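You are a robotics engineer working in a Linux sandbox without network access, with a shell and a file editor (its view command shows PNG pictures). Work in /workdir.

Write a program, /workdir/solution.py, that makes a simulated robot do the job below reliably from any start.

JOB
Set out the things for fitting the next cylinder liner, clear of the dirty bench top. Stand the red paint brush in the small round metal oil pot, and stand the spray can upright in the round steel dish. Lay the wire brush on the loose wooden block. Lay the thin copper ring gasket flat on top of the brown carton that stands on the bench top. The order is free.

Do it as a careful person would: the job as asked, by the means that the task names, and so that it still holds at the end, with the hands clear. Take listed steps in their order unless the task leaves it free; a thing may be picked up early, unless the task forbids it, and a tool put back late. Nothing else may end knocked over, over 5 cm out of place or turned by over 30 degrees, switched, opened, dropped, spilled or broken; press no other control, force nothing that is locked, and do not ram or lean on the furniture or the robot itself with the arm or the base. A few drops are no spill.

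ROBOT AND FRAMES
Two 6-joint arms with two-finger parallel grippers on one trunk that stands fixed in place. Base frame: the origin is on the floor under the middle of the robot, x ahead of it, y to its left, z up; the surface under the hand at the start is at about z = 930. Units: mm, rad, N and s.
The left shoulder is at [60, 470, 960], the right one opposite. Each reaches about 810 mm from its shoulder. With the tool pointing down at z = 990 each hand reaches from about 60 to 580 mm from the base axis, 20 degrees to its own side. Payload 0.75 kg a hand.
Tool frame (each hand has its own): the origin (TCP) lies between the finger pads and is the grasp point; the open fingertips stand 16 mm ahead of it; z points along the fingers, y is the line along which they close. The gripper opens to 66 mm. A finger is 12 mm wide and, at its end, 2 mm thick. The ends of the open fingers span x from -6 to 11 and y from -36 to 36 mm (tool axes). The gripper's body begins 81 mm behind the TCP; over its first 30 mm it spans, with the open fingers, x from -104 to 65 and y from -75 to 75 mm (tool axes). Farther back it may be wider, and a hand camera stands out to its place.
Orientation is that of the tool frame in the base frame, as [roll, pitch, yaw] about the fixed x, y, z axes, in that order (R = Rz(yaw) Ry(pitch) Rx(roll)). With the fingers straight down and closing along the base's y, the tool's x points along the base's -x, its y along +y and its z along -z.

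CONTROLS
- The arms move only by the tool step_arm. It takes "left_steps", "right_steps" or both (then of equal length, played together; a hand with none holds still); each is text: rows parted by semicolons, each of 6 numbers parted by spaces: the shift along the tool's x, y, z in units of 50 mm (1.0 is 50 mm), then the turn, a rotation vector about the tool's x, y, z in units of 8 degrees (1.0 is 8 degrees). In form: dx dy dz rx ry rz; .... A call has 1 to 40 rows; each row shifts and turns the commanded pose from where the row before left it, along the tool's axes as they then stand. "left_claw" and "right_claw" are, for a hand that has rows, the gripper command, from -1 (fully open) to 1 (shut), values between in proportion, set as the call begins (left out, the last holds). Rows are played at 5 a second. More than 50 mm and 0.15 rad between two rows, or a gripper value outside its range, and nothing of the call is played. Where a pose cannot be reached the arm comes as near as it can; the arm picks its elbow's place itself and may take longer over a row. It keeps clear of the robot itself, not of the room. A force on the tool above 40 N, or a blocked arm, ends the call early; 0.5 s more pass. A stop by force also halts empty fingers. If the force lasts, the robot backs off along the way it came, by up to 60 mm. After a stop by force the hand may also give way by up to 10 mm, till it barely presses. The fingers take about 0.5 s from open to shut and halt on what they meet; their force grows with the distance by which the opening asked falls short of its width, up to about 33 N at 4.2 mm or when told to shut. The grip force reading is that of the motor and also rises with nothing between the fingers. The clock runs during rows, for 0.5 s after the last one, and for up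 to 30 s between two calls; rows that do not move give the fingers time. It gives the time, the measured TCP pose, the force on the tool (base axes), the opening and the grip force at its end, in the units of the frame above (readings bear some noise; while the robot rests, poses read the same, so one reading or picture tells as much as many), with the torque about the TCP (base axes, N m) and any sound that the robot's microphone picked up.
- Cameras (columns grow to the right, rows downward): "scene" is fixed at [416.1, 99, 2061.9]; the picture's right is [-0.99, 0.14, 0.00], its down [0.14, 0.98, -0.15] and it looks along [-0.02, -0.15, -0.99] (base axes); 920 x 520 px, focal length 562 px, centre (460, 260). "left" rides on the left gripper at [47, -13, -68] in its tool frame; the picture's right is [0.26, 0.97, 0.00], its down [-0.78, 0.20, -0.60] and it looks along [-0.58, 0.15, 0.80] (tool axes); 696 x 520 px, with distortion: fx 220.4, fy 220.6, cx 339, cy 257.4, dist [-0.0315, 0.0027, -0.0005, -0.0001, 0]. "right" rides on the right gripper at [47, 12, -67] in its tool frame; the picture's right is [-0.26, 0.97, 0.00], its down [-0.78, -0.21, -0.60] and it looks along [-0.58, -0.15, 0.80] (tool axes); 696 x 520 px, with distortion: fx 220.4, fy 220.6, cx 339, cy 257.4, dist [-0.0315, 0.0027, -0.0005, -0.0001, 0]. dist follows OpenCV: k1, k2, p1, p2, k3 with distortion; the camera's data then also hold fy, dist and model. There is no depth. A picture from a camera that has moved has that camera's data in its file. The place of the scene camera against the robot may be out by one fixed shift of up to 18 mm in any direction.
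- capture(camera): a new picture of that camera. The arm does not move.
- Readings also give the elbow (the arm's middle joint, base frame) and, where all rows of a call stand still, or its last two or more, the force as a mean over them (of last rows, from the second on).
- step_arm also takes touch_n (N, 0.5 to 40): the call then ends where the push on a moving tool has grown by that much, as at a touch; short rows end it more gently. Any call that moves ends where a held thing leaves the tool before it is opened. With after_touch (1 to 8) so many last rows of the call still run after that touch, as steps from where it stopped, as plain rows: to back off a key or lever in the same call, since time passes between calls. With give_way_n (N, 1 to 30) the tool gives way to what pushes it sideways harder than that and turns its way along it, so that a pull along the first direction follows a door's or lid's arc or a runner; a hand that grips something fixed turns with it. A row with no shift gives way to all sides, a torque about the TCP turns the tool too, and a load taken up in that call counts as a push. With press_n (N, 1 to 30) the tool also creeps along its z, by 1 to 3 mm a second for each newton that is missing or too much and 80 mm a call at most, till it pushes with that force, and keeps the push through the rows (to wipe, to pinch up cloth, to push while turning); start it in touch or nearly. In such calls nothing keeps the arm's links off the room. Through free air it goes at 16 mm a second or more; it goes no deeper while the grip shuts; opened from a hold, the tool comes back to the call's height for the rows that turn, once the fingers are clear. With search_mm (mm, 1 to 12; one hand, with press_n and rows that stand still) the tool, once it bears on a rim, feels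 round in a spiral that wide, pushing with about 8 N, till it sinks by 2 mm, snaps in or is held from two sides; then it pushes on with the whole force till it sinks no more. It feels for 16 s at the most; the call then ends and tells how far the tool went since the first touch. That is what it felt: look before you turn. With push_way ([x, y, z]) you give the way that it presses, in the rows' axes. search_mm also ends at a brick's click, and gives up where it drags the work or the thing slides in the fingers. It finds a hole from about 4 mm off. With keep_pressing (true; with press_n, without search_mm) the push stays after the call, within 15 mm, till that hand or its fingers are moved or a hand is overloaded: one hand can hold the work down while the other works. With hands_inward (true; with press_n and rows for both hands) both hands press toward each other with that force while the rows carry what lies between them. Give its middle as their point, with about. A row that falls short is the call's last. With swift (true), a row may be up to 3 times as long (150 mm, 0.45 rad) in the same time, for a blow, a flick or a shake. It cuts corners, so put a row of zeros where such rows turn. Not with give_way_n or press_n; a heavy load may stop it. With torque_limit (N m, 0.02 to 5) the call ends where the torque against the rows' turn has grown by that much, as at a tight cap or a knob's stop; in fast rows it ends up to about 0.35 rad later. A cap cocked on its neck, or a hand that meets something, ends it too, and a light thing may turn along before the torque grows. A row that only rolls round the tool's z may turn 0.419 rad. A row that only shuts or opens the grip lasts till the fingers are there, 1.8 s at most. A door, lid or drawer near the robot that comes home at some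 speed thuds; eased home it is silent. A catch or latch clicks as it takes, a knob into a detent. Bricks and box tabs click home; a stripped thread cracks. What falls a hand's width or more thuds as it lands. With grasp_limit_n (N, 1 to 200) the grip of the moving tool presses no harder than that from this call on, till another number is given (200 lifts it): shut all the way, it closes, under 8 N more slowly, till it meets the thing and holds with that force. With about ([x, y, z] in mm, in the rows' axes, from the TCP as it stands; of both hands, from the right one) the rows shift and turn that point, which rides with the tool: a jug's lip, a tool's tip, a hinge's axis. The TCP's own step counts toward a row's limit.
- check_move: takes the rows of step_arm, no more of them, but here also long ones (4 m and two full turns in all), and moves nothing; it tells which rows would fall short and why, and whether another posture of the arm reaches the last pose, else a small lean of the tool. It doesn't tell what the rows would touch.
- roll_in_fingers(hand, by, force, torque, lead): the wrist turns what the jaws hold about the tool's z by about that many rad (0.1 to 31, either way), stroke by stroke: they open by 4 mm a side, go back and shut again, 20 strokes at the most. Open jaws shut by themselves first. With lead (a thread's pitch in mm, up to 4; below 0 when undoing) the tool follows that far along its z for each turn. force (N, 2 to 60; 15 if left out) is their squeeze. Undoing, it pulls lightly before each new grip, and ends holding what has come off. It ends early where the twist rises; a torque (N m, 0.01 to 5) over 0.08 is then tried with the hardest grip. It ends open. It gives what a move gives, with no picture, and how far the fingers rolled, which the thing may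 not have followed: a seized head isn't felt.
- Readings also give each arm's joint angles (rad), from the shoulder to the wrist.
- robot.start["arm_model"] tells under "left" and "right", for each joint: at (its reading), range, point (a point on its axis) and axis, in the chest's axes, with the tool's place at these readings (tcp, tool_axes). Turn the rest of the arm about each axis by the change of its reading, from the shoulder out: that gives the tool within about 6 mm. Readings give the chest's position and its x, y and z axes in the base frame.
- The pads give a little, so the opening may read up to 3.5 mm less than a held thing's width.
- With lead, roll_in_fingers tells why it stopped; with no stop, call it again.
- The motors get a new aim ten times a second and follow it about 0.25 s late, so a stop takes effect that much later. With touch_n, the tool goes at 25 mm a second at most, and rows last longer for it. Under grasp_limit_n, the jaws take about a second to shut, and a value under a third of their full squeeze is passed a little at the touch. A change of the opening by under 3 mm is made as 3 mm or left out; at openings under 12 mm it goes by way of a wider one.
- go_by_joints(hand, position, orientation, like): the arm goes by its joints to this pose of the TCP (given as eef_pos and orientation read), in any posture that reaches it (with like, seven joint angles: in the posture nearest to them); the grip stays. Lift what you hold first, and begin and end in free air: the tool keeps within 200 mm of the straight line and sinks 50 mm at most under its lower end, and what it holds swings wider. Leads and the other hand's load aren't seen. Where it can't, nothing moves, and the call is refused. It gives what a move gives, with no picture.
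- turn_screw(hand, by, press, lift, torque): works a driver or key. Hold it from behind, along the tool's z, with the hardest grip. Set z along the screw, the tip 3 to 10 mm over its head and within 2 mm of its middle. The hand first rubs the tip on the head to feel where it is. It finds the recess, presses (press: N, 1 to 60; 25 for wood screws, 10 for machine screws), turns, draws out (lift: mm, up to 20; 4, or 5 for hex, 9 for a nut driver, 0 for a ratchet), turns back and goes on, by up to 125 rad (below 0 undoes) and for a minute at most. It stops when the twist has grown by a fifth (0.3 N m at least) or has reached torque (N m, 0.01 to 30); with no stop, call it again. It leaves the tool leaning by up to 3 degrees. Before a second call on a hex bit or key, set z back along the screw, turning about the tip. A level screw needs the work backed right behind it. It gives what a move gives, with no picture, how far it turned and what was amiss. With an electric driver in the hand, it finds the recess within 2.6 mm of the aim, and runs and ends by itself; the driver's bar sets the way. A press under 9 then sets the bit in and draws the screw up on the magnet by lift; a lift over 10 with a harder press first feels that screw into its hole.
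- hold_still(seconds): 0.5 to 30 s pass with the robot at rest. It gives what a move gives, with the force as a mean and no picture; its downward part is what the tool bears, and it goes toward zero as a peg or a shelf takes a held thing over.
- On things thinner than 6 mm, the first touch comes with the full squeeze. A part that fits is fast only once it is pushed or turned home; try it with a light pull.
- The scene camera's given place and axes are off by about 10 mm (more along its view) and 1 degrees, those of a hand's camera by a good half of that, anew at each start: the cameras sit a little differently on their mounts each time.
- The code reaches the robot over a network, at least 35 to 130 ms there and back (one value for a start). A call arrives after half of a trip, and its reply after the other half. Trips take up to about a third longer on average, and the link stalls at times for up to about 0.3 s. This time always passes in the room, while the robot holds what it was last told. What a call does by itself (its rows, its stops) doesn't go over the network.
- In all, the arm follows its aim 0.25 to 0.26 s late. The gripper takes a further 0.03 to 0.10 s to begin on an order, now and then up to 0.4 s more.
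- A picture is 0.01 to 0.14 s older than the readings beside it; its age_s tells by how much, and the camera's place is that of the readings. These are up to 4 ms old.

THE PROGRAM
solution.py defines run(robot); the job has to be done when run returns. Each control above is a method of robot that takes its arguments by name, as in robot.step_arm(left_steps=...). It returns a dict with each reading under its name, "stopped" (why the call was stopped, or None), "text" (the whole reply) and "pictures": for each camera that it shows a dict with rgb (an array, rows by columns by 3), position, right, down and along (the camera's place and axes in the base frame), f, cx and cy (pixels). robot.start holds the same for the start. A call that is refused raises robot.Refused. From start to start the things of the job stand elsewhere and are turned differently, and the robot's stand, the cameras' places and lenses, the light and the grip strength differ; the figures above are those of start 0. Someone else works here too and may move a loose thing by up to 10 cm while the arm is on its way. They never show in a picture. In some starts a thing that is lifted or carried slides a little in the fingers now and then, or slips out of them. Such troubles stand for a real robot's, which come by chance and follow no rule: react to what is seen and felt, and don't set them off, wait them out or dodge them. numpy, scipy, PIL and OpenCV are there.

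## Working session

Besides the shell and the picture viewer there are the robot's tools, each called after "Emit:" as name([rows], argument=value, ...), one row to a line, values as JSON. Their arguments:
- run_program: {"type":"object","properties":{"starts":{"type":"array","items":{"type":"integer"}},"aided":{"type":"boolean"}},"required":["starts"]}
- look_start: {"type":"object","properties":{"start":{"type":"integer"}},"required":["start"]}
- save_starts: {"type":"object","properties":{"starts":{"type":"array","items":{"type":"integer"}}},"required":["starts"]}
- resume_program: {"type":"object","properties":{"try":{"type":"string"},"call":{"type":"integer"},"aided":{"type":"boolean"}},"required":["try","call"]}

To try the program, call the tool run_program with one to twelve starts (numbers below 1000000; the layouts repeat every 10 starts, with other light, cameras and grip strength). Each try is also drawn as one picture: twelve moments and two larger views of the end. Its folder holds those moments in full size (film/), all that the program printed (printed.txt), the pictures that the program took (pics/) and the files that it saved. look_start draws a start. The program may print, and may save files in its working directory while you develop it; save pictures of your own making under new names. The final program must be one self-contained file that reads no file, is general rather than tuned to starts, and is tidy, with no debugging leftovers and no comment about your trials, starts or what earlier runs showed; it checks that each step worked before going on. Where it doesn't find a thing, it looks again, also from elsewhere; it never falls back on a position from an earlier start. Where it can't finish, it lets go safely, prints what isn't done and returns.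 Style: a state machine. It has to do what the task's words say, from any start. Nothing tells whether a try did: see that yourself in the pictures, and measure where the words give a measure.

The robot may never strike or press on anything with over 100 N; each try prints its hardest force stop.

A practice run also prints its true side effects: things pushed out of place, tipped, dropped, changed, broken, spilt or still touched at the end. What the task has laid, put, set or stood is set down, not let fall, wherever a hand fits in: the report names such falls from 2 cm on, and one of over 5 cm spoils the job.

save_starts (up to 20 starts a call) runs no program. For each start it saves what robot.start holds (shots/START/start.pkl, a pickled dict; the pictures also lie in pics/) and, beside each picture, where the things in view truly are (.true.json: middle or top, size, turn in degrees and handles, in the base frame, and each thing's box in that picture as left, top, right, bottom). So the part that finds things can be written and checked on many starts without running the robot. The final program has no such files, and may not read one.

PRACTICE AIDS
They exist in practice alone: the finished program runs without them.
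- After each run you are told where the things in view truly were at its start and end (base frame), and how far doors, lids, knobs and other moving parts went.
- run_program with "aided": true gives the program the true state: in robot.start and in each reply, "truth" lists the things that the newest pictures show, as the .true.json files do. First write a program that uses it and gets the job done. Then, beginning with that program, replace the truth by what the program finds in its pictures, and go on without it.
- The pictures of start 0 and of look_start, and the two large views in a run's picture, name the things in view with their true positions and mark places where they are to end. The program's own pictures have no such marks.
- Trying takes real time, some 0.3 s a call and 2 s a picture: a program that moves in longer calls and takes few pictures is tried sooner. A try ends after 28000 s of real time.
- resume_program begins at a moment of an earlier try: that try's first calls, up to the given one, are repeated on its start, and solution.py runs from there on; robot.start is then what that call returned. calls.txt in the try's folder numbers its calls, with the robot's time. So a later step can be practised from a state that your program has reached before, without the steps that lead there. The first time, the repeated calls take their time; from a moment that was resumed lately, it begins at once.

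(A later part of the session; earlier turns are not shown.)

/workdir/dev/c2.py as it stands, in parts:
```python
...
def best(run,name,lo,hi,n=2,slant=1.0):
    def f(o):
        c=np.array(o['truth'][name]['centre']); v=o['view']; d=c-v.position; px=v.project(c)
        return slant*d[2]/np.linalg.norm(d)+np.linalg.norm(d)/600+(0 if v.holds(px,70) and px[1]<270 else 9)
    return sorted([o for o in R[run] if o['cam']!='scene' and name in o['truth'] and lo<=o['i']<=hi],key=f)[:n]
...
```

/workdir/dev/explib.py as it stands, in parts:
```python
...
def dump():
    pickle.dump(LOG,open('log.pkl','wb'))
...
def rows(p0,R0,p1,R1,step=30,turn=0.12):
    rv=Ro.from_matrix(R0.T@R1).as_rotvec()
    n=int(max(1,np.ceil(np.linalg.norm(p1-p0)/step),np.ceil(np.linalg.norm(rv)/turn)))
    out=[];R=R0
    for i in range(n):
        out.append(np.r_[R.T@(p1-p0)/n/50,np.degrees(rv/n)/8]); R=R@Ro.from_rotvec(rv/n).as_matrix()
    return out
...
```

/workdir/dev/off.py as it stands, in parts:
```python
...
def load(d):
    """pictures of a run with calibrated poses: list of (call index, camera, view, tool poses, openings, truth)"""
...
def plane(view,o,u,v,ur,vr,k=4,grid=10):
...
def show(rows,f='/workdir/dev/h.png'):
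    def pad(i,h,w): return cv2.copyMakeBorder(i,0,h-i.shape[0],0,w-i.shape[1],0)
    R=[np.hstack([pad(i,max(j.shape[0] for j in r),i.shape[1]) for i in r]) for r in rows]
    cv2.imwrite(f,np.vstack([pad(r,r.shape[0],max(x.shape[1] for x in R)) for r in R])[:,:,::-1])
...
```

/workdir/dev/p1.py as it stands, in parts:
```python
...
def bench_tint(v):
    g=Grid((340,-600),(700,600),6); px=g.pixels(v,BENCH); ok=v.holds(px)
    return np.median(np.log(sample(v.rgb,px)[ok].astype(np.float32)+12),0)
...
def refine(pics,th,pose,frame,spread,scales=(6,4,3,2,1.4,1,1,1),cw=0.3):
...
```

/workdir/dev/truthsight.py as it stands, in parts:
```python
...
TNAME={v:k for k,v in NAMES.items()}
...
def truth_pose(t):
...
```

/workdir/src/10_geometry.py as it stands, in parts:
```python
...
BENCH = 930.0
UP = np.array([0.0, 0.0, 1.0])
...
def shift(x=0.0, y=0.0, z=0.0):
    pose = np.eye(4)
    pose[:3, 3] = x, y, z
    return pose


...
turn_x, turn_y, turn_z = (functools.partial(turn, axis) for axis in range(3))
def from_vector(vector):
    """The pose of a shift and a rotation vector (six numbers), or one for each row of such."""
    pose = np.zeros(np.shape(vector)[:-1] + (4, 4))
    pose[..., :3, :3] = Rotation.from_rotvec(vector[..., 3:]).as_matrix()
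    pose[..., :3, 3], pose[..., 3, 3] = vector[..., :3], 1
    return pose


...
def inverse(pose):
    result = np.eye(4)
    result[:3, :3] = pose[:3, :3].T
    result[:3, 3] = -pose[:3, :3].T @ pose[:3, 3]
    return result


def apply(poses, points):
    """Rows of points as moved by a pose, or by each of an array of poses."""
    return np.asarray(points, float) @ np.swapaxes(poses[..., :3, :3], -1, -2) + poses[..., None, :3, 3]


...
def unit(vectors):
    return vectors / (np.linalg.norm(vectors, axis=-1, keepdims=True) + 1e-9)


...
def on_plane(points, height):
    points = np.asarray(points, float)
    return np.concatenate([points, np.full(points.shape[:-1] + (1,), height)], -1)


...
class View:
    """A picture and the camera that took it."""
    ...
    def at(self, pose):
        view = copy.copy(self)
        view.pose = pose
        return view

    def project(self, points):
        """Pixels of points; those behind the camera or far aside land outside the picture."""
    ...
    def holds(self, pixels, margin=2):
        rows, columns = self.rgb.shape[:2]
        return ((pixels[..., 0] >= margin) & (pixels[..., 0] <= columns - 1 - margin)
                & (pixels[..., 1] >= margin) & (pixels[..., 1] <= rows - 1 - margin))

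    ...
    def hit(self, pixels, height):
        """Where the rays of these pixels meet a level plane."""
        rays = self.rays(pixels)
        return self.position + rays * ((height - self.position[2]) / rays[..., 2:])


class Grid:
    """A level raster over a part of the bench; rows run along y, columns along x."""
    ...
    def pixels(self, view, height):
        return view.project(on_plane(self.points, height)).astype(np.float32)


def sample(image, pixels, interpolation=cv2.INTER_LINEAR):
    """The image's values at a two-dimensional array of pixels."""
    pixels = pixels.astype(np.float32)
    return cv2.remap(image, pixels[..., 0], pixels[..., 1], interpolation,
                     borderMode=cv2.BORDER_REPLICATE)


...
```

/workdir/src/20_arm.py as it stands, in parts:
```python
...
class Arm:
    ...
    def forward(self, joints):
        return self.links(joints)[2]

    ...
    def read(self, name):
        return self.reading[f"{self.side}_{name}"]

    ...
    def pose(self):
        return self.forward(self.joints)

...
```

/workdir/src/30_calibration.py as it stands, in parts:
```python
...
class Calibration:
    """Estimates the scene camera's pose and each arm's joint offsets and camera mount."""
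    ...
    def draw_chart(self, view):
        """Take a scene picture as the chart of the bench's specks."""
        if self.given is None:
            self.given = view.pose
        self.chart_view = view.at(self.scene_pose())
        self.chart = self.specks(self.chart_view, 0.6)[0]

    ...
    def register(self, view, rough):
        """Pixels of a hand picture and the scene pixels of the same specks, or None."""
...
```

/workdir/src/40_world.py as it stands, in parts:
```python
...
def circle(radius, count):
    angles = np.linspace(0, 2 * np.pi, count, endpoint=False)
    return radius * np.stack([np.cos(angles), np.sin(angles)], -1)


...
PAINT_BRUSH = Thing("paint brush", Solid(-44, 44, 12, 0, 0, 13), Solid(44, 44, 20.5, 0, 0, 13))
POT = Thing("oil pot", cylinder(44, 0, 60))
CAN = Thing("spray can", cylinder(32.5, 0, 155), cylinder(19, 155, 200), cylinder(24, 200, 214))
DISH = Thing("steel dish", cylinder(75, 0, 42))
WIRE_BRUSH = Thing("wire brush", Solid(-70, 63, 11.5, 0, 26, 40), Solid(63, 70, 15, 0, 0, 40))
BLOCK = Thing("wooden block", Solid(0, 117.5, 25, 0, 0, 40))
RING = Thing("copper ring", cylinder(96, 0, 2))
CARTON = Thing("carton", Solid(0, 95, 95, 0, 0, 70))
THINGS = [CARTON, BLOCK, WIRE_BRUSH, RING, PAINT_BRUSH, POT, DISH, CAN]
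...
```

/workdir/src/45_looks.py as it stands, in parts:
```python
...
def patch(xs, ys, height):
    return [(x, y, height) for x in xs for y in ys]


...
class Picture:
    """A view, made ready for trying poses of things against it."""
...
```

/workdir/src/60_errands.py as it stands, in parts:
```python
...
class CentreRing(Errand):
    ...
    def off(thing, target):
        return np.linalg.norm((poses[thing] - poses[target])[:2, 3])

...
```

```bash
cd /workdir; for f in mk.sh harness.py trace.py truthsight.py off.py p1.py; do echo "### $f"; cat dev/$f; done; ls runs; cat shots/0/pics/000_scene.true.json | head -c 2500
```

```text
### mk.sh
#!/bin/bash
# usage: mk.sh [extra dev files]  -> builds solution.py from src + harness + extras + trace
cd /workdir; cat src/*.py dev/harness.py $(for f in "$@"; do echo dev/$f; done) dev/trace.py > solution.py; python3 -c "import solution"
### harness.py


# ---- development harness (not part of the final program)
import pickle as _pickle, sys as _sys, traceback as _tb, time as _time
np.set_printoptions(precision=2, suppress=True, linewidth=220)
class _Recorder:
    def __init__(s, robot):
        s._r = robot; s.Refused = robot.Refused; s.start = robot.start; s.log = [('start', {}, s._slim(robot.start))]; s.known = {}
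        s._note(robot.start)
    def _slim(s, r):
        e = {k: v for k, v in r.items() if k not in ('pictures', 'text')}
        e['pictures'] = {c: dict(p) for c, p in r.get('pictures', {}).items()}
        return e
    def _note(s, r):
        for t in r.get('truth', []) or []: s.known[t['name']] = t
    def __getattr__(s, name):
        def call(**k):
            try: r = getattr(s._r, name)(**k)
            except s.Refused as e:
                s.log.append((name, k, {'refused': str(e)})); raise
            e = s._slim(r); e['mark'] = s.__dict__.get('mark'); s.log.append((name, k, e)); s._note(r); return r
        return call
_OUT = []
def say(*a):
    _OUT.append(' '.join(str(x) for x in a))
def _wrap(main):
    def run(robot):
        rec = _Recorder(robot); t0 = _time.process_time()
        try: main(rec)
        except Exception:
            say(_tb.format_exc()); print(_tb.format_exc()[-1200:])
        finally:
            say('cpu', _time.process_time() - t0)
            _pickle.dump(rec.log, open('log.pkl', 'wb')); open('notes.txt', 'w').write('\n'.join(_OUT) + '\n')
    return run
### trace.py

import io as _io, os as _os, json as _json, glob as _glob, types as _types
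_SNAPS={}
class _P(_pickle.Pickler):
    def persistent_id(s,o):
        if isinstance(o,_Recorder): return ('robot',)
        if isinstance(o,Thing): return ('thing',o.name)
        if isinstance(o,type) and globals().get(o.__name__) is o and o.__module__==__name__: return ('class',o.__name__)
        if isinstance(o,np.ndarray) and o.size>100000:
            _BIG[id(o)]=o; return ('big',id(o))
_BIG={}
class _U(_pickle.Unpickler):
    def persistent_load(s,k):
        if k[0]=='robot': return s.robot
        if k[0]=='big': return s.big[k[1]]
        if k[0]=='class': return globals()[k[1]]
        return [t for t in list(globals().values()) if isinstance(t,Thing) and t.name==k[1]][0]
def _snap(m,name):
    if not _os.path.exists('/workdir/dev/SNAP'): return
    b=_io.BytesIO(); _P(b).dump(m); _SNAPS[len(m.robot.log)-1+m.robot.base]=(name,b.getvalue(),dict(m.robot.known))
def _trace():
    def wrap_state(name):
        f=getattr(Machine,name)
        def g(self):
            say('==',name,len(self.robot.log)-1+self.robot.base,type(self.errand).__name__,self.arm.side if self.arm else '')
            self.robot.mark=(name,type(self.errand).__name__); _snap(self,name)
            try: return f(self)
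            except Setback as e:
                say('!! SETBACK',name,e); raise
        setattr(Machine,name,g)
    for s in State:
        if hasattr(Machine,s.name.lower()): wrap_state(s.name.lower())
    play=Arm.play
    def p(a,stops,**k):
        try: return play(a,stops,**k)
        finally:
            P=a.pose; T=a.forward(stops[-1]); a.robot.log[-1][2]['model']=dict(side=a.side,pose=P,goal=np.array(stops[-1]),aim=a.solve(a.aim),read=a.read_joints(),trend=a.trend.copy(),trim=a.trims.copy(),burden=a.burden,offsets=a.offsets.copy(),rows=len(stops))
            say('  ',len(a.robot.log)-1+a.robot.base,a.side[0],len(stops),'t',a.reading['time_s'],P[:3,3].round(1),'err',(P[:3,3]-T[:3,3]).round(1),np.degrees(to_vector(P@inverse(T))[3:]).round(1),'F',a.read('wrist_force'),'w',a.opening,a.read('grasp_force'),a.reading.get('stopped') or '',a.reading.get('sound',''))
    Arm.play=p
_trace()
def main(robot):
    robot.base=0
    if 'arm_model' not in robot.start or robot.start['time_s']>0:
        cfg=_json.load(open('/workdir/dev/resume.json')); snaps,big=_pickle.load(open(_glob.glob('/workdir/runs/'+cfg['run']+'*')[0]+'/snaps.pkl','rb'))
        name,data,known=snaps[cfg['call']]; u=_U(_io.BytesIO(data)); u.robot=robot; u.big=big; m=u.load(); robot.known.update(known); robot.base=cfg['call']
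        go=(lambda: experiment(m)) if 'experiment' in globals() else (lambda: m.run(State[name.upper()]))
    else:
        m=Machine(robot); go=m.run
    try: go()
    finally:
        _pickle.dump(dict(scene=m.calibration.scene_pose(),arms={a.side:(a.offsets,a.mount,a.lens) for a in m.arms}),open('cal.pkl','wb'))
        if _SNAPS: _pickle.dump((_SNAPS,_BIG),open('snaps.pkl','wb'))
run=_wrap(main)
### truthsight.py

NAMES={'paint brush':PAINT_BRUSH,'oil pot':POT,'spray can':CAN,'steel parts dish':DISH,'wire brush':WIRE_BRUSH,'wooden block':BLOCK,'copper gasket':RING,'liner seals box':CARTON}
TNAME={v:k for k,v in NAMES.items()}
VALVES=Thing('valves',Solid(0,25,70,0,0,190))
def truth_pose(t):
    th=NAMES[t['name']]; c=np.array(t['centre'],float)
    if th in(PAINT_BRUSH,WIRE_BRUSH) and t['tilt']>3 and t.get('handles'):
        d=c-np.array(t['handles'][0]); R=turn_z(bearing(d))@turn_y(np.arctan2(-d[2],np.hypot(d[0],d[1])))
    else: R=turn_z(0 if th in(POT,CAN,DISH,RING) else np.radians(t['yaw']))
    h=199 if th is CAN else th.height
    P=shift(*c)@R@shift(z=-h/2)
    if t['tilt']<1 and abs(P[2,3]-BENCH)<1.6: P[2,3]=BENCH
    return P
class Sight:
    def __init__(s,robot,arms,cal,world): s.robot,s.arms,s.cal,s.world=robot,arms,cal,world
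    def capture(s,arm=None):
        if arm is None:
            v=View(s.robot.capture(camera='scene')['pictures']['scene']); return v if s.cal.given is None else v.at(s.cal.scene_pose())
        v=View(s.robot.capture(camera=arm.side)['pictures'][arm.side]); return v.at(arm.camera_pose(arm.read_joints(),arm.offsets,arm.mount))
    def survey(s):
        s.cal.draw_chart(s.capture())
        for n,th in NAMES.items(): s.world.poses[th]=truth_pose(s.robot.known[n])
        if not np.isfinite(s.world.edge):
            s.world.edge=s.world.poses[CARTON][0,3]-320; s.world.poses[VALVES]=shift(s.world.edge+312,s.world.poses[CARTON][1,3]-515,BENCH)
    def follow(s,thing,arm):
        s.capture(); s.capture(arm); t=s.robot.known[TNAME[thing]]; say('    truth',t['name'],t['centre'],t['yaw'],t['tilt'],t['foot_top_z'],t.get('handles',''))
        s.world.poses[thing]=truth_pose(t)
### off.py
import sys,pickle,glob,json,time
src=''.join(open(f).read() for f in sorted(glob.glob('/workdir/src/*.py'))); exec(src)
np.set_printoptions(precision=2,suppress=True,linewidth=200)
class Rb: pass
def load(d):
    """pictures of a run with calibrated poses: list of (call index, camera, view, tool poses, openings, truth)"""
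    d=glob.glob('/workdir/runs/'+d+'*')[0]
    L=pickle.load(open(d+'/log.pkl','rb')); C=pickle.load(open(d+'/cal.pkl','rb'))
    r=Rb(); r.start=L[0][2]; arms={s:Arm(r,s) for s in('left','right')}; out=[]; known={}
    for s,a in arms.items(): a.offsets,a.mount,a.lens=C['arms'][s]
    for i,(n,k,rep) in enumerate(L):
        if 'left_eef_pos' in rep:
            for a in arms.values(): a.reading=rep
        for t in rep.get('truth',[]) or []: known[t['name']]=t
        for c,p in rep.get('pictures',{}).items():
            v=View(p); v=v.at(C['scene']) if c=='scene' else v.at(arms[c].camera_pose(arms[c].read_joints(),arms[c].offsets,arms[c].mount))
            out.append(dict(i=i,cam=c,view=v,tool={s:a.pose for s,a in arms.items()},q={s:a.joints for s,a in arms.items()},w={s:a.opening for s,a in arms.items()},truth=dict(known)))
    return out,arms
def plane(view,o,u,v,ur,vr,k=4,grid=10):
    U,V=np.meshgrid(np.arange(ur[0],ur[1],1/k),np.arange(vr[1],vr[0],-1/k))
    im=sample(view.rgb,view.project(np.array(o)+U[...,None]*np.array(u)+V[...,None]*np.array(v)),cv2.INTER_CUBIC)
    im=(255*(im/255)**0.7).astype(np.uint8)
    for a in range(int(np.ceil(ur[0]/grid))*grid,ur[1],grid):
        for b in range(int(np.ceil(vr[0]/grid))*grid,vr[1],grid):
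            cv2.circle(im,(int((a-ur[0])*k),int((vr[1]-b)*k)),1,(0,255,0) if a and b%50 else (0,255,255),-1)
        if a%(2*grid)==0: cv2.putText(im,str(a),(int((a-ur[0])*k)-8,10),0,0.35,(255,255,0),1)
    for b in range(int(np.ceil(vr[0]/grid))*grid,vr[1],grid):
        if b%(2*grid)==0: cv2.putText(im,str(b),(0,int((vr[1]-b)*k)+3),0,0.35,(255,255,0),1)
    return im
def show(rows,f='/workdir/dev/h.png'):
    def pad(i,h,w): return cv2.copyMakeBorder(i,0,h-i.shape[0],0,w-i.shape[1],0)
    R=[np.hstack([pad(i,max(j.shape[0] for j in r),i.shape[1]) for i in r]) for r in rows]
    cv2.imwrite(f,np.vstack([pad(r,r.shape[0],max(x.shape[1] for x in R)) for r in R])[:,:,::-1])
exec(open('/workdir/dev/truthsight.py').read().split('class Sight')[0])
### p1.py
exec(open('/workdir/dev/off.py').read())
def bench_tint(v):
    g=Grid((340,-600),(700,600),6); px=g.pixels(v,BENCH); ok=v.holds(px)
    return np.median(np.log(sample(v.rgb,px)[ok].astype(np.float32)+12),0)
rng=np.random.default_rng(0)
def refine(pics,th,pose,frame,spread,scales=(6,4,3,2,1.4,1,1,1),cw=0.3):
    look=LOOKS[th]; spread=np.array(spread,float); mean=np.zeros(6); cov=np.eye(6); rel=inverse(frame)@pose
    for sc in scales:
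        X=rng.multivariate_normal(mean,cov,120); X[0]=mean; P=frame@from_vector(X*spread)@rel
        S=sum(p.edge_score(look,P,sc)[0]+cw*p.colour_score(look,P) for p in pics)-0.002*(X**2).sum(1)
        E=X[np.argsort(-S)[:14]]; w=np.linspace(1,0.2,14); new=np.average(E,0,w); d=E-mean*0.4-new*0.6
        cov=0.8*(d.T*w)@d/w.sum()+0.1*cov; mean=new
    P=frame@from_vector(mean*spread)@rel; f,s=np.sum([p.edge_score(look,P[None],1) for p in pics],0)[:,0]
    return P,f/(s+1e-6),s,sum(p.colour_score(look,P[None])[0] for p in pics)
def draw(im,v,th,P,col=(0,255,0)):
    pr=LOOKS[th].edges; eye=(inverse(P)@np.r_[v.position,1])[:3]; rays=unit(eye-pr[:,:3]); a=unit(np.cross(pr[:,3:6],rays))
    pts=pr[:,:3]+pr[:,9:10]*a*np.sign((a*pr[:,6:9]).sum(-1,keepdims=True)+1e-9); ok=(pr[:,10]==0)|((rays*pr[:,6:9]).sum(-1)>0)
    k=im.shape[0]/v.rgb.shape[0]
    for x,y in (v.project(apply(P,pts[ok]))+0.5)*k-0.5: cv2.circle(im,(int(round(x)),int(round(y))),1 if k>1.5 else 0,col,-1)
if __name__=='__main__':
  for run in sys.argv[1:]:
    O,arms=load(run); o=[o for o in O if o['cam']=='scene'][2]; pic=Picture(o['view'],bench_tint(o['view'])); im=cv2.resize(o['view'].rgb,None,fx=2,fy=2,interpolation=cv2.INTER_CUBIC); t=time.time(); line=[]
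    for th in THINGS:
        T=truth_pose(o['truth'][TNAME[th]]); P,c,s,col=refine([pic],th,T,shift(*T[:3,3]),[6,6,0,0,0,0 if th in(POT,CAN,DISH,RING) else 0.05])
        d=(P-T)[:2,3]; line.append('%s %+.1f %+.1f c%.2f k%.1f'%(th.name[-5:],*d,c,col)); draw(im,o['view'],th,P)
    print(run,'%.1fs'%(time.time()-t),' | '.join(line))
  cv2.imwrite('/workdir/dev/h.png',im[:,:,::-1])
002_start0
003_start18
003_start28
003_start8
004_start0
005_start0
006_start0
007_start1
007_start2
007_start3
007_start4
008_start3
009_start3
010_start1
010_start2
010_start5
010_start7
011_start2
012_start2
013_start7
{"time_s": 0.0, "things": [{"name": "paint brush", "centre": [347.0, -174.0, 937.0], "size": [176.0, 41.0, 13.0], "yaw": 8.0, "tilt": 0, "foot_top_z": [930.0, 943.0], "handles": [[296.0, -181.0, 936.0]], "box": [429, 174, 516, 212]}, {"name": "oil pot", "centre": [565.0, -173.0, 960.0], "size": [88.0, 88.0, 60.0], "yaw": 83.0, "tilt": 0, "foot_top_z": [930.0, 990.0], "box": [340, 179, 389, 228]}, {"name": "spray can", "centre": [415.0, -399.0, 1029.0], "size": [65.0, 65.0, 199.0], "yaw": 47.0, "tilt": 0, "foot_top_z": [930.0, 1129.0], "box": [401, 45, 439, 107]}, {"name": "steel parts dish", "centre": [559.0, -346.0, 951.0], "size": [150.0, 146.0, 42.0], "yaw": -3.0, "tilt": 0, "foot_top_z": [930.0, 972.0], "box": [319, 85, 393, 156]}, {"name": "wire brush", "centre": [490.0, 290.0, 950.0], "size": [266.0, 30.0, 40.0], "yaw": 0.0, "tilt": 0, "foot_top_z": [930.0, 970.0], "handles": [[414.0, 290.0, 963.0]], "box": [367, 417, 508, 452]}, {"name": "wooden block", "centre": [545.0, 171.0, 950.0], "size": [235.0, 50.0, 40.0], "yaw": 161.0, "tilt": 0, "foot_top_z": [930.0, 970.0], "box": [337, 352, 462, 399]}, {"name": "copper gasket", "centre": [380.0, 0.0, 931.0], "size": [192.0, 192.0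, 2.0], "yaw": -90.0, "tilt": 0, "foot_top_z": [930.0, 932.0], "box": [423, 230, 518, 324]}, {"name": "liner seals box", "centre": [590.0, 0.0, 965.0], "size": [190.0, 190.0, 70.0], "yaw": -90.0, "tilt": 0, "foot_top_z": [930.0, 1000.0], "box": [306, 234, 420, 348]}, {"name": "spray button", "centre": [416.0, -399.0, 1138.0], "handles": [[415.0, -399.0, 1143.0]], "moves": "slides", "axis": [0.0, 0.0, -1.0], "now": -0.0, "shut_open": [0.0, 4.0], "box": [399, 34, 428, 52]}, {"name": "spanner drawer", "centre": [422.0, -335.0, 800.0], "handles": [[251.0, -335.0, 810.0]], "moves": "slides", "axis": [-1.0, 0.0, 0.0], "now": 0.0, "shut_open": [0.0, 340.0]}, {"name": "head nut", "centre": [550.0, -470.0, 940.0], "size": [35.0, 30.0, 20.0], "yaw": -90.0, "tilt": 0, "foot_top_z": [930.0, 950.0], "box": [347, 59, 364, 79]}]}
```

View /workdir/start0/pics/000_scene.png

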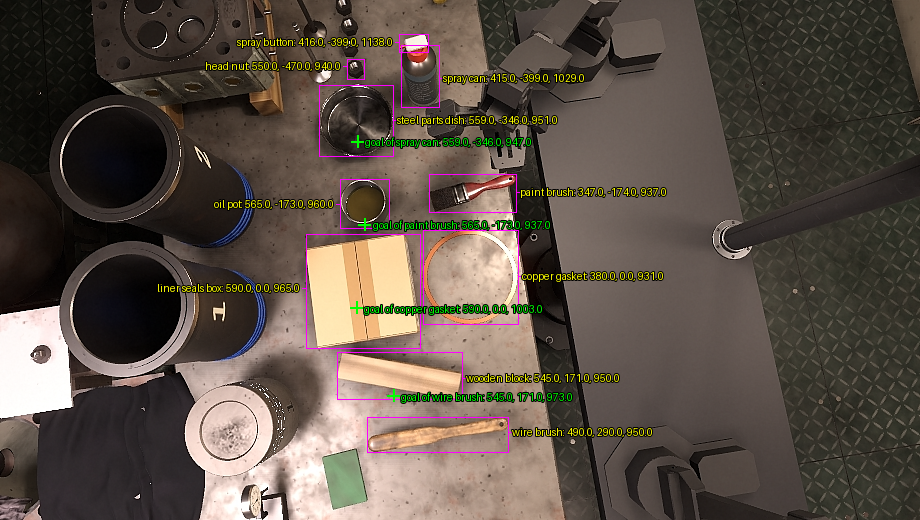

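```bash
cd /workdir; cat > dev/k1.py <<'EOF'
# true scene pose from the things' true places; then true hand camera poses by specks
exec(open('/workdir/dev/p1.py').read().split("if __name__")[0])
from scipy.optimize import minimize
def true_scene(o):
    pic=Picture(o['view'],bench_tint(o['view'])); base=o['view']; ths=[t for t in THINGS if t is not CAN]
    px=[];pts=[];ws=[]
    for th in ths:
        T=truth_pose(o['truth'][TNAME[th]]); P,c,s,col=refine([pic],th,T,shift(*T[:3,3]),[6,6,0,0,0,0 if th in(POT,CAN,DISH,RING) else 0.05])
        h=th.height*(0.8 if th in(BLOCK,POT,DISH,WIRE_BRUSH) else 1)
        px.append(base.project(P[:3,3]+h*UP)); pts.append(T[:3,3]+h*UP)
    px=np.array(px);pts=np.array(pts); sp=np.array([15,15,20,.02,.02,.02])
    f=lambda x:np.r_[((base.at(base.pose@from_vector(x*sp)).project(pts)-px)/0.4).ravel(),x]
    r=least_squares(f,np.zeros(6),loss='soft_l1'); v=base.at(base.pose@from_vector(r.x*sp))
    res=np.array([v.hit(p,q[2])-q for p,q in zip(px,pts)])[:,:2]
    return v.pose,res
out={}
for run in sys.argv[1:]:
    O,arms=load(run); sc=[o for o in O if o['cam']=='scene']
    S,res=true_scene(sc[2]); print(run,'res',res.round(1).tolist())
    cal=Calibration(list(arms.values())); cal.given=S; D=S@inverse(sc[2]['view'].pose); rows=[]
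    L=pickle.load(open(glob.glob('/workdir/runs/'+run+'*')[0]+'/log.pkl','rb'))
    cal.draw_chart(sc[2]['view'])
    for o in O:
        if o['cam']=='scene' or o['i']==0: continue
        pr=cal.register(o['view'],True)
        if pr is None: continue
        a=arms[o['cam']]; mod=[L[j][2]['model'] for j in range(o['i']) if 'model' in L[j][2] and L[j][2]['model']['side']==o['cam']][-1]
        view=copy.copy(o['view']); view.rgb=np.zeros((1,1,3),np.uint8)
        rows.append(dict(i=o['i'],side=o['cam'],q=o['q'][o['cam']]-a.offsets,view=view.__dict__,px=pr[0],pts=cal.chart_view.hit(pr[1],BENCH),noise=pr[2],trend=mod['trend'],burden=mod['burden'],mark=L[o['i']][2].get('mark'),force=L[o['i']][2].get(o['cam']+'_wrist_force')))
    print(' registered',len(rows),'of',sum(o['cam']!='scene' for o in O))
    pickle.dump(dict(S=S,rows=rows),open('/workdir/dev/true_%s.pkl'%run,'wb'))
EOF
(python3 dev/k1.py 006_start0 007_start3 007_start4 010_start1 > /tmp/a.txt 2>&1 &) ; time python3 dev/k1.py 010_start2 010_start5 010_start7; sleep 20; cat /tmp/a.txt
```

```text
010_start2 res [[-0.3, -0.2], [1.0, -1.0], [-0.7, 0.3], [0.7, 1.0], [-0.1, -0.6], [1.0, 0.5], [-1.5, 0.8]]
 registered 33 of 47
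010_start5 res [[0.4, -0.3], [-0.2, -1.7], [-2.0, 1.0], [1.4, -0.1], [-0.0, 2.8], [0.3, 0.3], [-0.5, -0.7]]
 registered 33 of 47
010_start7 res [[0.6, 0.8], [0.0, -0.4], [-0.4, -0.2], [-0.1, -0.1], [-0.1, 0.4], [0.9, -0.6], [-0.5, 0.0]]
 registered 37 of 57
006_start0 res [[-0.4, -0.0], [-0.7, -0.3], [1.4, -0.1], [0.2, 0.6], [-0.7, -1.1], [0.2, 0.7], [0.4, -0.1]]
Traceback (most recent call last):
  File "/workdir/dev/k1.py", line 27, in <module>
    a=arms[o['cam']]; mod=[L[j][2]['model'] for j in range(o['i']) if 'model' in L[j][2] and L[j][2]['model']['side']==o['cam']][-1]
                                                                                             ~~~~~~~~~~~~~~~~^^^^^^^^
TypeError: tuple indices must be integers or slices, not str
real	1m12.067s
user	1m16.612s
sys	0m1.630s
```

```bash
cd /workdir; cat > dev/k2.py <<'EOF'
exec(open('/workdir/dev/off.py').read())
runs=sys.argv[1:]
D={r:pickle.load(open('/workdir/dev/true_%s.pkl'%r,'rb')) for r in runs}
A={}
for r in runs:
    O,arms=load(r); A[r]=arms; D[r]['C']=[o for o in O if o['cam']=='scene'][2]['view']
    for row in D[r]['rows']:
        v=View.__new__(View); v.__dict__=row['view']; row['v']=v
        # true pose of this camera: scene pixels re-hit with the true scene pose
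        spx=D[r]['C'].project(row['pts']); pts=D[r]['C'].at(D[r]['S']).hit(spx,BENCH); row['tp']=pts
        f=lambda x:((v.at(v.pose@from_vector(x)).project(pts)-row['px'])/row['noise']).ravel()
        s=least_squares(f,np.zeros(6),x_scale=[1,1,1,.005,.005,.005],loss='soft_l1'); row['T']=v.pose@from_vector(s.x); row['J']=np.linalg.cholesky(s.jac.T@s.jac).T
        a=arms[row['side']]; tool=a.forward(row['q']+a.offsets); true_tool=row['T']@inverse(v.pose)@tool
        row['d']=true_tool[:3,3]-tool[:3,3]; row['sd']=np.sqrt(np.diag(np.linalg.inv(s.jac.T@s.jac)))[:3]
        # the same in the calibrated frame
        f=lambda x:((v.at(v.pose@from_vector(x)).project(row['pts'])-row['px'])/row['noise']).ravel()
        s=least_squares(f,np.zeros(6),x_scale=[1,1,1,.005,.005,.005],loss='soft_l1'); row['dc']=(v.pose@from_vector(s.x)@inverse(v.pose)@tool)[:3,3]-tool[:3,3]; row['tool']=tool
    pickle.dump([{k:v for k,v in row.items() if k!='v'} for row in D[r]['rows']],open('/workdir/dev/rows_%s.pkl'%r,'wb'))
r=runs[0]
print({s:(np.degrees(a.offsets).round(1),a.mount[:3].round(1),np.degrees(a.mount[3:]).round(1)) for s,a in A[r].items()})
for row in D[r]['rows']: print(row['i'],row['side'][0],row['mark'],row['tool'][:3,3].round(0),'true-model',row['d'].round(1),'chart-model',row['dc'].round(1),'sd',row['sd'].round(1))
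EOF
python3 dev/k1.py 010_start1 & python3 dev/k1.py 007_start3 2>&1 | tail -1; wait; python3 dev/k2.py 010_start2 010_start1 010_start5 010_start7
```

```text
KeyError: 'burden'
010_start1 res [[-1.2, 0.3], [0.4, 0.0], [0.1, 0.0], [-0.1, 0.2], [1.6, -1.2], [-0.1, 0.4], [-0.5, -0.4]]
 registered 28 of 49
{'left': (array([ 0.2, -0. , -0. , -3.4, -2.7, -0.9]), array([ 6. , -0.7,  0.6]), array([ 0.2,  0.2, -0. ])), 'right': (array([-0.9, -0.2,  0.5, -0.1,  0.8, -0.3]), array([  4.1,   3.9, -14.8]), array([-0.7,  0.3, -0. ]))}
9 l ('prepare', 'NoneType') [ 360.  293. 1180.] true-model [-12.6  13.4  -0.5] chart-model [-6.6  7.  -0.3] sd [0.6 1.  0.4]
12 l ('prepare', 'NoneType') [ 387.  291. 1087.] true-model [-12.   13.3  -0.2] chart-model [-6.1  6.5 -0. ] sd [0.7 0.7 0.4]
15 l ('prepare', 'NoneType') [ 404.  278. 1079.] true-model [-12.   14.7  -0.7] chart-model [-6.2  7.5 -0.5] sd [0.8 0.7 0.4]
18 l ('prepare', 'NoneType') [ 446.  256. 1084.] true-model [-11.3  15.6  -0.5] chart-model [-5.7  7.9 -0.3] sd [0.7 1.  0.8]
24 l ('prepare', 'NoneType') [ 426.  269. 1083.] true-model [-12.   14.6  -0.4] chart-model [-6.3  7.2 -0.3] sd [0.5 0.6 0.3]
29 r ('prepare', 'NoneType') [ 381. -376. 1177.] true-model [ 3.5 16.7 -2.3] chart-model [ 1.3  8.6 -1.2] sd [0.7 1.2 0.5]
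32 r ('prepare', 'NoneType') [ 233. -139. 1082.] true-model [-0.6 11.5 -1.9] chart-model [-0.3  5.8 -1.4] sd [0.9 0.8 0.5]
35 r ('prepare', 'NoneType') [ 236. -121. 1078.] true-model [-1.3 11.8 -1.5] chart-model [-0.7  6.  -0.9] sd [0.7 0.7 0.7]
38 r ('prepare', 'NoneType') [ 263.  -79. 1080.] true-model [-2.4 12.   0. ] chart-model [-1.2  5.9  0.4] sd [1.3 1.3 0.5]
41 r ('prepare', 'NoneType') [ 339. -117. 1090.] true-model [-2.  14.1 -0.7] chart-model [-1.3  7.2 -0.3] sd [0.6 0.7 0.4]
44 r ('prepare', 'NoneType') [ 321. -140. 1081.] true-model [-1.2 14.  -1.5] chart-model [-0.6  7.  -0.8] sd [0.7 0.9 0.4]
49 r ('approach', 'StandCan') [ 189. -286. 1152.] true-model [ 3.7 11.8 -1.5] chart-model [ 1.7  6.4 -0.5] sd [1.  1.  0.6]
54 r ('grasp', 'StandCan') [ 239. -297. 1128.] true-model [ 3.6 14.2 -0.8] chart-model [1.6 8.1 0.1] sd [1.3 1.2 0.8]
67 r ('set_down', 'StandCan') [ 504. -192. 1137.] true-model [-2.2 19.4 -1.8] chart-model [-1.9 10.3 -1.3] sd [1.7 1.8 1.8]
70 r ('set_down', 'StandCan') [ 505. -191. 1130.] true-model [-1.5 18.2 -1.3] chart-model [-1.2  9.1 -0.8] sd [1.5 1.7 1.7]
73 r ('release', 'StandCan') [ 503. -191. 1122.] true-model [-0.3 17.  -0.9] chart-model [-0.   7.9 -0.5] sd [1.3 1.8 1.7]
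80 r ('approach', 'StandPaintBrush') [ 336. -216. 1011.] true-model [ 0.6 15.7 -1.1] chart-model [ 0.3  8.1 -0.6] sd [1.4 0.9 0.5]
86 r ('grasp', 'StandPaintBrush') [ 333. -206.  970.] true-model [ 0.5 15.7  0. ] chart-model [0.3 8.2 0.4] sd [1.  1.  0.5]
92 r ('carry', 'StandPaintBrush') [ 594.  -21. 1135.] true-model [-5.7 19.4 -1.6] chart-model [-3.1  9.5 -1.1] sd [1.  0.8 0.5]
102 r ('set_down', 'StandPaintBrush') [ 596.  -23. 1060.] true-model [-5.  19.9 -0.9] chart-model [-2.4 10.  -0.6] sd [0.8 0.8 0.4]
105 r ('set_down', 'StandPaintBrush') [ 595.  -21. 1052.] true-model [-5.5 19.4 -2. ] chart-model [-2.9  9.4 -1.7] sd [0.6 0.8 0.3]
108 r ('release', 'StandPaintBrush') [ 595.  -21. 1051.] true-model [-5.1 19.2 -1. ] chart-model [-2.5  9.2 -0.7] sd [0.8 0.7 0.3]
115 l ('approach', 'LayWireBrush') [ 466.  527. 1034.] true-model [-16.8  15.6  -0. ] chart-model [-7.8  7.7 -0.1] sd [0.6 0.6 0.3]
120 l ('grasp', 'LayWireBrush') [479. 525. 989.] true-model [-16.7  16.3   0.4] chart-model [-7.8  8.2  0.3] sd [0.5 0.4 0.2]
125 l ('carry', 'LayWireBrush') [ 557.  295. 1037.] true-model [-14.1  18.2  -0.5] chart-model [-7.9  9.  -0.3] sd [0.6 1.  0.8]
130 l ('set_down', 'LayWireBrush') [ 556.  295. 1016.] true-model [-13.5  18.    0.2] chart-model [-7.4  8.8  0.3] sd [0.6 0.8 0.7]
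133 l ('set_down', 'LayWireBrush') [ 556.  295. 1007.] true-model [-13.2  17.8   0. ] chart-model [-7.   8.6  0.2] sd [0.6 0.7 0.7]
136 l ('release', 'LayWireBrush') [ 555.  296. 1006.] true-model [-13.1  17.4   0.1] chart-model [-6.9  8.3  0.3] sd [0.6 0.6 0.6]
142 l ('approach', 'DrawRingOut') [ 238.  148. 1010.] true-model [-8.6 10.5  0. ] chart-model [-4.7  5.3  0.2] sd [0.9 0.8 0.7]
147 l ('grasp', 'DrawRingOut') [239. 147. 965.] true-model [-9.  10.   0.5] chart-model [-5.1  4.8  0.7] sd [0.5 0.5 0.5]
153 l ('set_down', 'DrawRingOut') [183. 147. 949.] true-model [-8.4  8.7  0.7] chart-model [-4.6  4.1  0.8] sd [0.7 0.4 1.1]
191 l ('approach', 'CentreRing') [ 386.  195. 1018.] true-model [-10.   12.9   1.1] chart-model [-5.2  5.8  1.1] sd [0.5 0.6 0.4]
195 l ('grasp', 'CentreRing') [ 394.  192. 1019.] true-model [-9.7 13.1  1.5] chart-model [-5.1  6.   1.6] sd [0.9 1.3 1. ]
```

```bash
cd /workdir; cat > dev/k2.py <<'EOF'
exec(open('/workdir/dev/off.py').read())
runs=sys.argv[1:]
for r in runs:
    D=pickle.load(open('/workdir/dev/true_%s.pkl'%r,'rb')); O,arms=load(r); by={o['i']:o for o in O}
    for row in D['rows']:
        v=View.__new__(View); v.__dict__=row['view']; row['v']=v; pts=row['pts']
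        f=lambda x:((v.at(v.pose@from_vector(x)).project(pts)-row['px'])/row['noise']).ravel()
        s=least_squares(f,np.zeros(6),x_scale=[1,1,1,.005,.005,.005],loss='soft_l1'); row['T']=v.pose@from_vector(s.x); row['J']=np.linalg.cholesky(s.jac.T@s.jac).T
        a=arms[row['side']]; tool=a.forward(row['q']+a.offsets); row['true_tool']=row['T']@inverse(v.pose)@tool; row['tool']=tool
    print(r)
    # rigid planar transform between calibrated and true frames, and what is left
    P=np.array([row['tool'][:3,3] for row in D['rows']]); Q=np.array([row['true_tool'][:3,3] for row in D['rows']])
    s=least_squares(lambda x:(apply(shift(x[0],x[1],0)@turn_z(x[2]),P)-Q).ravel(),np.zeros(3),loss='soft_l1'); res=s.fun.reshape(-1,3)
    print('  rigid',s.x[:2].round(1),np.degrees(s.x[2]).round(2),'rms left',res.std(0).round(1),'max',np.abs(res).max(0).round(1),'mean z',res[:,2].mean().round(1))
    for side,a in arms.items():
        print('  ',side,np.degrees(a.offsets).round(1),a.mount[:3].round(1),np.degrees(a.mount[3:]).round(1))
    for row in D['rows']:
        if row['mark'][0] in('carry','set_down') and row['mark'][1] in('StandCan','StandPaintBrush','LayWireBrush'):
            th={'StandCan':CAN,'StandPaintBrush':PAINT_BRUSH,'LayWireBrush':WIRE_BRUSH}[row['mark'][1]]; t=by[row['i']]['truth'][TNAME[th]]; c=np.array(t['centre'],float)
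            if th is CAN: p=c+[0,0,184-99.5]
            else: d=unit(c-np.array(t['handles'][0])); p=c+d*(-35 if th is PAINT_BRUSH else 30)+([0,0,0] if th is PAINT_BRUSH else [0,0,16])
            print('     ',row['i'],row['side'][0],th.name,t['tilt'],'in true tool',apply(inverse(row['true_tool']),p)[0].round(1))
    pickle.dump([{k:v for k,v in row.items() if k!='v'} for row in D['rows']],open('/workdir/dev/rows_%s.pkl'%r,'wb'))
EOF
python3 dev/k2.py 010_start2 010_start1 010_start5 010_start7
```

```text
010_start2
  rigid [-2.7  2.6] 0.68 rms left [0.7 0.9 0.7] max [1.6 2.6 1.7] mean z 0.2
   left [ 0.2 -0.  -0.  -3.4 -2.7 -0.9] [ 6.  -0.7  0.6] [ 0.2  0.2 -0. ]
   right [-0.9 -0.2  0.5 -0.1  0.8 -0.3] [  4.1   3.9 -14.8] [-0.7  0.3 -0. ]
      67 r spray can 1 in true tool [-0.7 -4.2  1.6]
      70 r spray can 2 in true tool [-0.1 -3.8  1.2]
      92 r paint brush 83 in true tool [11.8 -0.1 10.6]
      102 r paint brush 83 in true tool [10.8  1.  11.1]
      105 r paint brush 83 in true tool [11.5  0.4 10.6]
      125 l wire brush 0 in true tool [-6.6 -0.2  8.4]
      130 l wire brush 0 in true tool [-6.4  0.8  8. ]
      133 l wire brush 0 in true tool [-6.4  0.5  7.7]
010_start1
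  rigid [ 2.8 -1. ] 0.68 rms left [0.7 1.4 0.9] max [2.2 2.7 2.6] mean z -1.0
   left [-0.1 -0.3  0.5 -1.6 -1.3 -0.1] [ 4.8 -1.3 -3.5] [ 0.2  0.1 -0. ]
   right [-1.7 -0.3  0.3  3.   2.4  3.6] [-11.2   3.5   2.7] [0.2 0.  0.1]
      110 r paint brush 79 in true tool [ 3.2  0.4 12.2]
      113 r paint brush 79 in true tool [ 3.4  0.1 11.6]
      136 l wire brush 0 in true tool [ 1.1 -0.9 10.8]
      141 l wire brush 0 in true tool [ 1.4 -0.5 12. ]
      144 l wire brush 0 in true tool [ 1.  -0.  11.7]
010_start5
  rigid [-0.8  0.5] 0.39 rms left [1.  1.1 1.2] max [3.3 3.9 3. ] mean z 0.6
   left [ 0.4 -0.2  0.1 -2.8 -1.8  0.4] [-6.3 -2.9  6.4] [-0.3  0.   0. ]
   right [-2.  -0.4  0.4  4.2  0.8 -0.2] [-5.2  3.9 -3.3] [ 0.3 -0.  -0. ]
      64 r spray can 1 in true tool [ 2.1 -1.7  3.2]
      67 r spray can 1 in true tool [ 1.  -3.1  3.8]
      88 r paint brush 83 in true tool [-0.3 -0.6  9.9]
      96 r paint brush 83 in true tool [-0.1 -0.1  9.7]
      99 r paint brush 83 in true tool [-0.6 -0.8 10.3]
      121 l wire brush 0 in true tool [-1.6  0.7  7.8]
      127 l wire brush 0 in true tool [-3.2  3.3 11.8]
010_start7
  rigid [3.6 2.3] -0.2 rms left [0.4 1.  0.3] max [1.1 1.9 1.4] mean z -0.7
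   left [-0.2  0.1 -0.1  0.4  1.1  4.6] [-1.4  8.1 10.8] [-0.3 -0.1  0.2]
   right [-0.2 -0.1  0.2  0.6  0.7 -0.8] [ 2.   6.1 -7.7] [-0.5 -0.5 -0. ]
      98 r paint brush 97 in true tool [ 2.5  1.  11.2]
      101 r paint brush 97 in true tool [ 2.   1.6 10.7]
```

```bash
cd /workdir; df -h . | tail -1; du -sh runs/010_start2 runs/010_start2/*; cat > dev/v1.py <<'EOF'
exec(open('/workdir/dev/p1.py').read().split("if __name__")[0])
def load_true(run):
    """as load, but the truth is carried over into the calibrated frame"""
    O,arms=load(run); R=pickle.load(open('/workdir/dev/rows_%s.pkl'%run,'rb'))
    P=np.array([r['tool'][:3,3] for r in R]); Q=np.array([r['true_tool'][:3,3] for r in R])
    s=least_squares(lambda x:(apply(shift(x[0],x[1],0)@turn_z(x[2]),Q)-P).ravel(),np.zeros(3),loss='soft_l1'); G=shift(s.x[0],s.x[1],0)@turn_z(s.x[2])
    return O,arms,G
if __name__=='__main__':
    rows=[[],[]]
    for run,idx in(('010_start2',(44,49)),('010_start5',(48,)),('010_start7',(49,))):
        O,arms,G=load_true(run); H=[o for o in O if o['cam']=='right' and o['i']>0]
        for k,o in enumerate([min(H,key=lambda o:abs(o['i']-i)) for i in idx[-1:]]+[[o for o in O if o['cam']=='scene'][3]]):
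            T=G@truth_pose(o['truth']['spray can']); d=unit((o['view'].position-T[:3,3])*[1,1,0]); u=np.cross(UP,d)
            rows[k].append(plane(o['view'],T[:3,3],u,UP,(-60,60),(-60,270) if k==0 else (-150,330),k=2.4 if k==0 else 1.65,grid=20))
    show([rows[0]+rows[1]])
EOF
python3 dev/v1.py
```

```text
/dev/vda        252G  3.7G   78G   5% /
221M	runs/010_start2
```

View /workdir/dev/h.png

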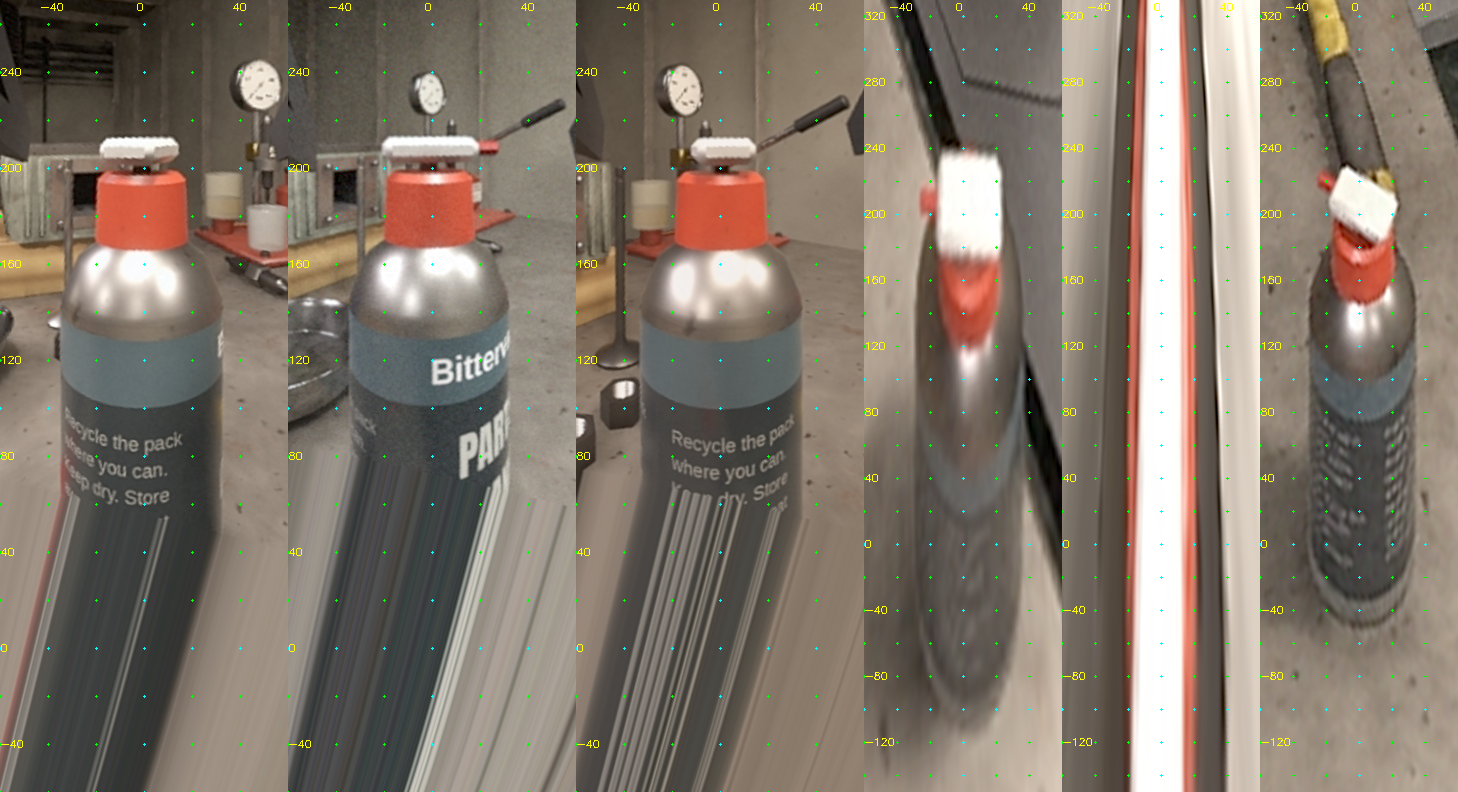

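```bash
cd /workdir; cat > dev/s1.py <<'EOF'
exec(open('/workdir/dev/p1.py').read().split("if __name__")[0])
def shot(n):
    s=pickle.load(open('/workdir/shots/%d/start.pkl'%n,'rb')); T={t['name']:t for t in json.load(open('/workdir/shots/%d/pics/000_scene.true.json'%n))['things']}
    return s,T
if __name__=='__main__':
  for n in range(20):
    s,T=shot(n); v=View(s['pictures']['scene']); tint=bench_tint(v); pic=Picture(v,tint)
    r,g,b=cv2.split(np.log(cv2.GaussianBlur(v.rgb.astype(np.float32),(0,0),0.6)+12)-tint); ch=np.dstack([(r+g+b)/3,r-g,g-b])
    # common shift from the carton
    C=truth_pose(T['liner seals box']); best=max((refine([pic],CARTON,shift(dx,dy)@C,shift(*C[:3,3]),[10,10,0,0,0,0.04],cw=0) for dx in(-18,0,18) for dy in(-18,0,18)),key=lambda r:r[1]); d=shift(*(best[0]-C)[:3,3])
    line='%2d B%s'%(n,(np.exp(tint)-12).round().astype(int))
    for th,pts in((CARTON,patch((-70,70),(-70,-50,50,70),70)),(BLOCK,patch((-90,-50,0,50,90),(-12,0,12),40)),(WIRE_BRUSH,patch((-100,-70,-40,20,50,80,110),(0,),36)),(PAINT_BRUSH,patch((-65,-50,-10,4),(0,),7)),(POT,[(0,0,15)]),(RING,on_plane(circle(91,24),2))):
        if TNAME[th] not in T: line+=' | --'; continue
        P=d@truth_pose(T[TNAME[th]]); P,c,_,_=refine([pic],th,P,shift(*P[:3,3]),[7,7,0,0,0,0 if th in(POT,RING) else 0.04],cw=0.1)
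        m=np.median(sample(ch,v.project(apply(P,pts))[None])[0],0); line+=' |%s %3d %3d %3d'%(th.name[:2],*(100*m))
    g=Grid((340,-400),(680,400),6); px=g.pixels(v,BENCH); x=sample(ch,px)[v.holds(px)]
    print(line)
EOF
python3 dev/s1.py
```

```text
 0 B[149 127 110] |ca  48  -2  12 |wo  37   5   7 |wi  21  10  12 |pa -19  42  -2 |oi -82   8  50 |co  21  26  28
 1 B[93 83 71] |ca  53   6  15 |wo  33   6   6 |wi  24  12  11 |pa -53  84  -1 |oi -79   6  49 |co   5  37  28
 2 B[137 121 105] |ca  52   1  12 |wo  41   6   8 |wi  23  13  18 |pa -51  48  -4 |oi -52  10  50 |co   9  26  22
 3 B[113  96  81] |ca  59   7  16 |wo  39  10  11 |wi  19  17  17 |pa  14  44  -5 |oi  42   5  65 |co  29  36  29
 4 B[100  95  87] |ca  54   8  16 |wo  22  12  12 |wi  22  15  12 |pa  14  32  -5 |oi  -5   7  65 |co   6  40  29
 5 B[151 134 120] |ca  43   1  14 |wo  30   6   8 |wi  12  12  17 |pa -55  68   0 |oi -78   7  51 |co -28  39  29
 6 B[136 121 106] |ca  45   4  14 |wo  30   7  10 |wi   9  12  14 |pa -22  50  -3 |oi -59   9  56 |co  16  27  21
 7 B[150 132 114] |ca  43   0  12 |wo  28   5   7 |wi  13  11  14 |pa -57  61  -4 |oi -88  10  52 |co  56 -10  -3
 8 B[152 136 124] |ca  43   1  14 |wo  32   7  10 |wi   7  13  16 |pa -34  74  -3 |oi -78   8  52 |co -13  38  28
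 9 B[118 108  97] |ca  53   7  15 |wo  26  10  10 |wi  18  13  14 |pa -11  58  -4 |oi   5   6  67 |co -17  35  25
10 B[139 127 117] |ca  45   6  15 |wo  28   8  11 |wi   8  15  19 |pa -16  33  -7 |oi -23   6  63 |co  22  31  27
11 B[131 115 100] |ca  47   4  14 |wo  27   6  10 |wi  14  13  17 |pa -38  67  -1 |oi -51   8  63 |co  59  -5   6
12 B[117 105  92] |ca  64   4  13 |wo  46   8   9 |wi  28  15  17 |pa -26  87   2 |oi -47   9  60 |co  75  -8  -3
13 B[132 126 112] |ca  49   8  13 |wo  29  10  10 |wi  14  16  17 |pa   0  40  -5 |oi -47   9  58 |co -18  33  22
14 B[115  98  83] |ca  57   7  15 |wo  27  10  11 |wi  18  15  15 |pa  37  15  -7 |oi  17   6  65 |co  18  37  30
15 B[120 108  96] |ca  48   8  16 |wo  30   9  10 |wi  13  16  18 |pa  33   7  -8 |oi -51   9  59 |co  20  36  29
16 B[158 145 137] |ca  42  -4  14 |wo  29   6  10 |wi  16  11  14 |pa -19  50  -3 |oi -64   8  56 |co  12  25  19
17 B[134 123 113] |ca  47   6  16 |wo  28   8  11 |wi   4  15  20 |pa -33  49  -1 |oi -68   7  54 |co  53   3  14
18 B[131 111  97] |ca  47   5  17 |wo  31   7  12 |wi   5  15  20 |pa -53  65  -1 |oi -24   7  66 |co  64  -7   8
19 B[107  98  86] |ca  56   8  16 |wo  34  10  11 |wi  23  15  16 |pa  26  34  -6 |oi  47   4  64 |co   3  36  26
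```

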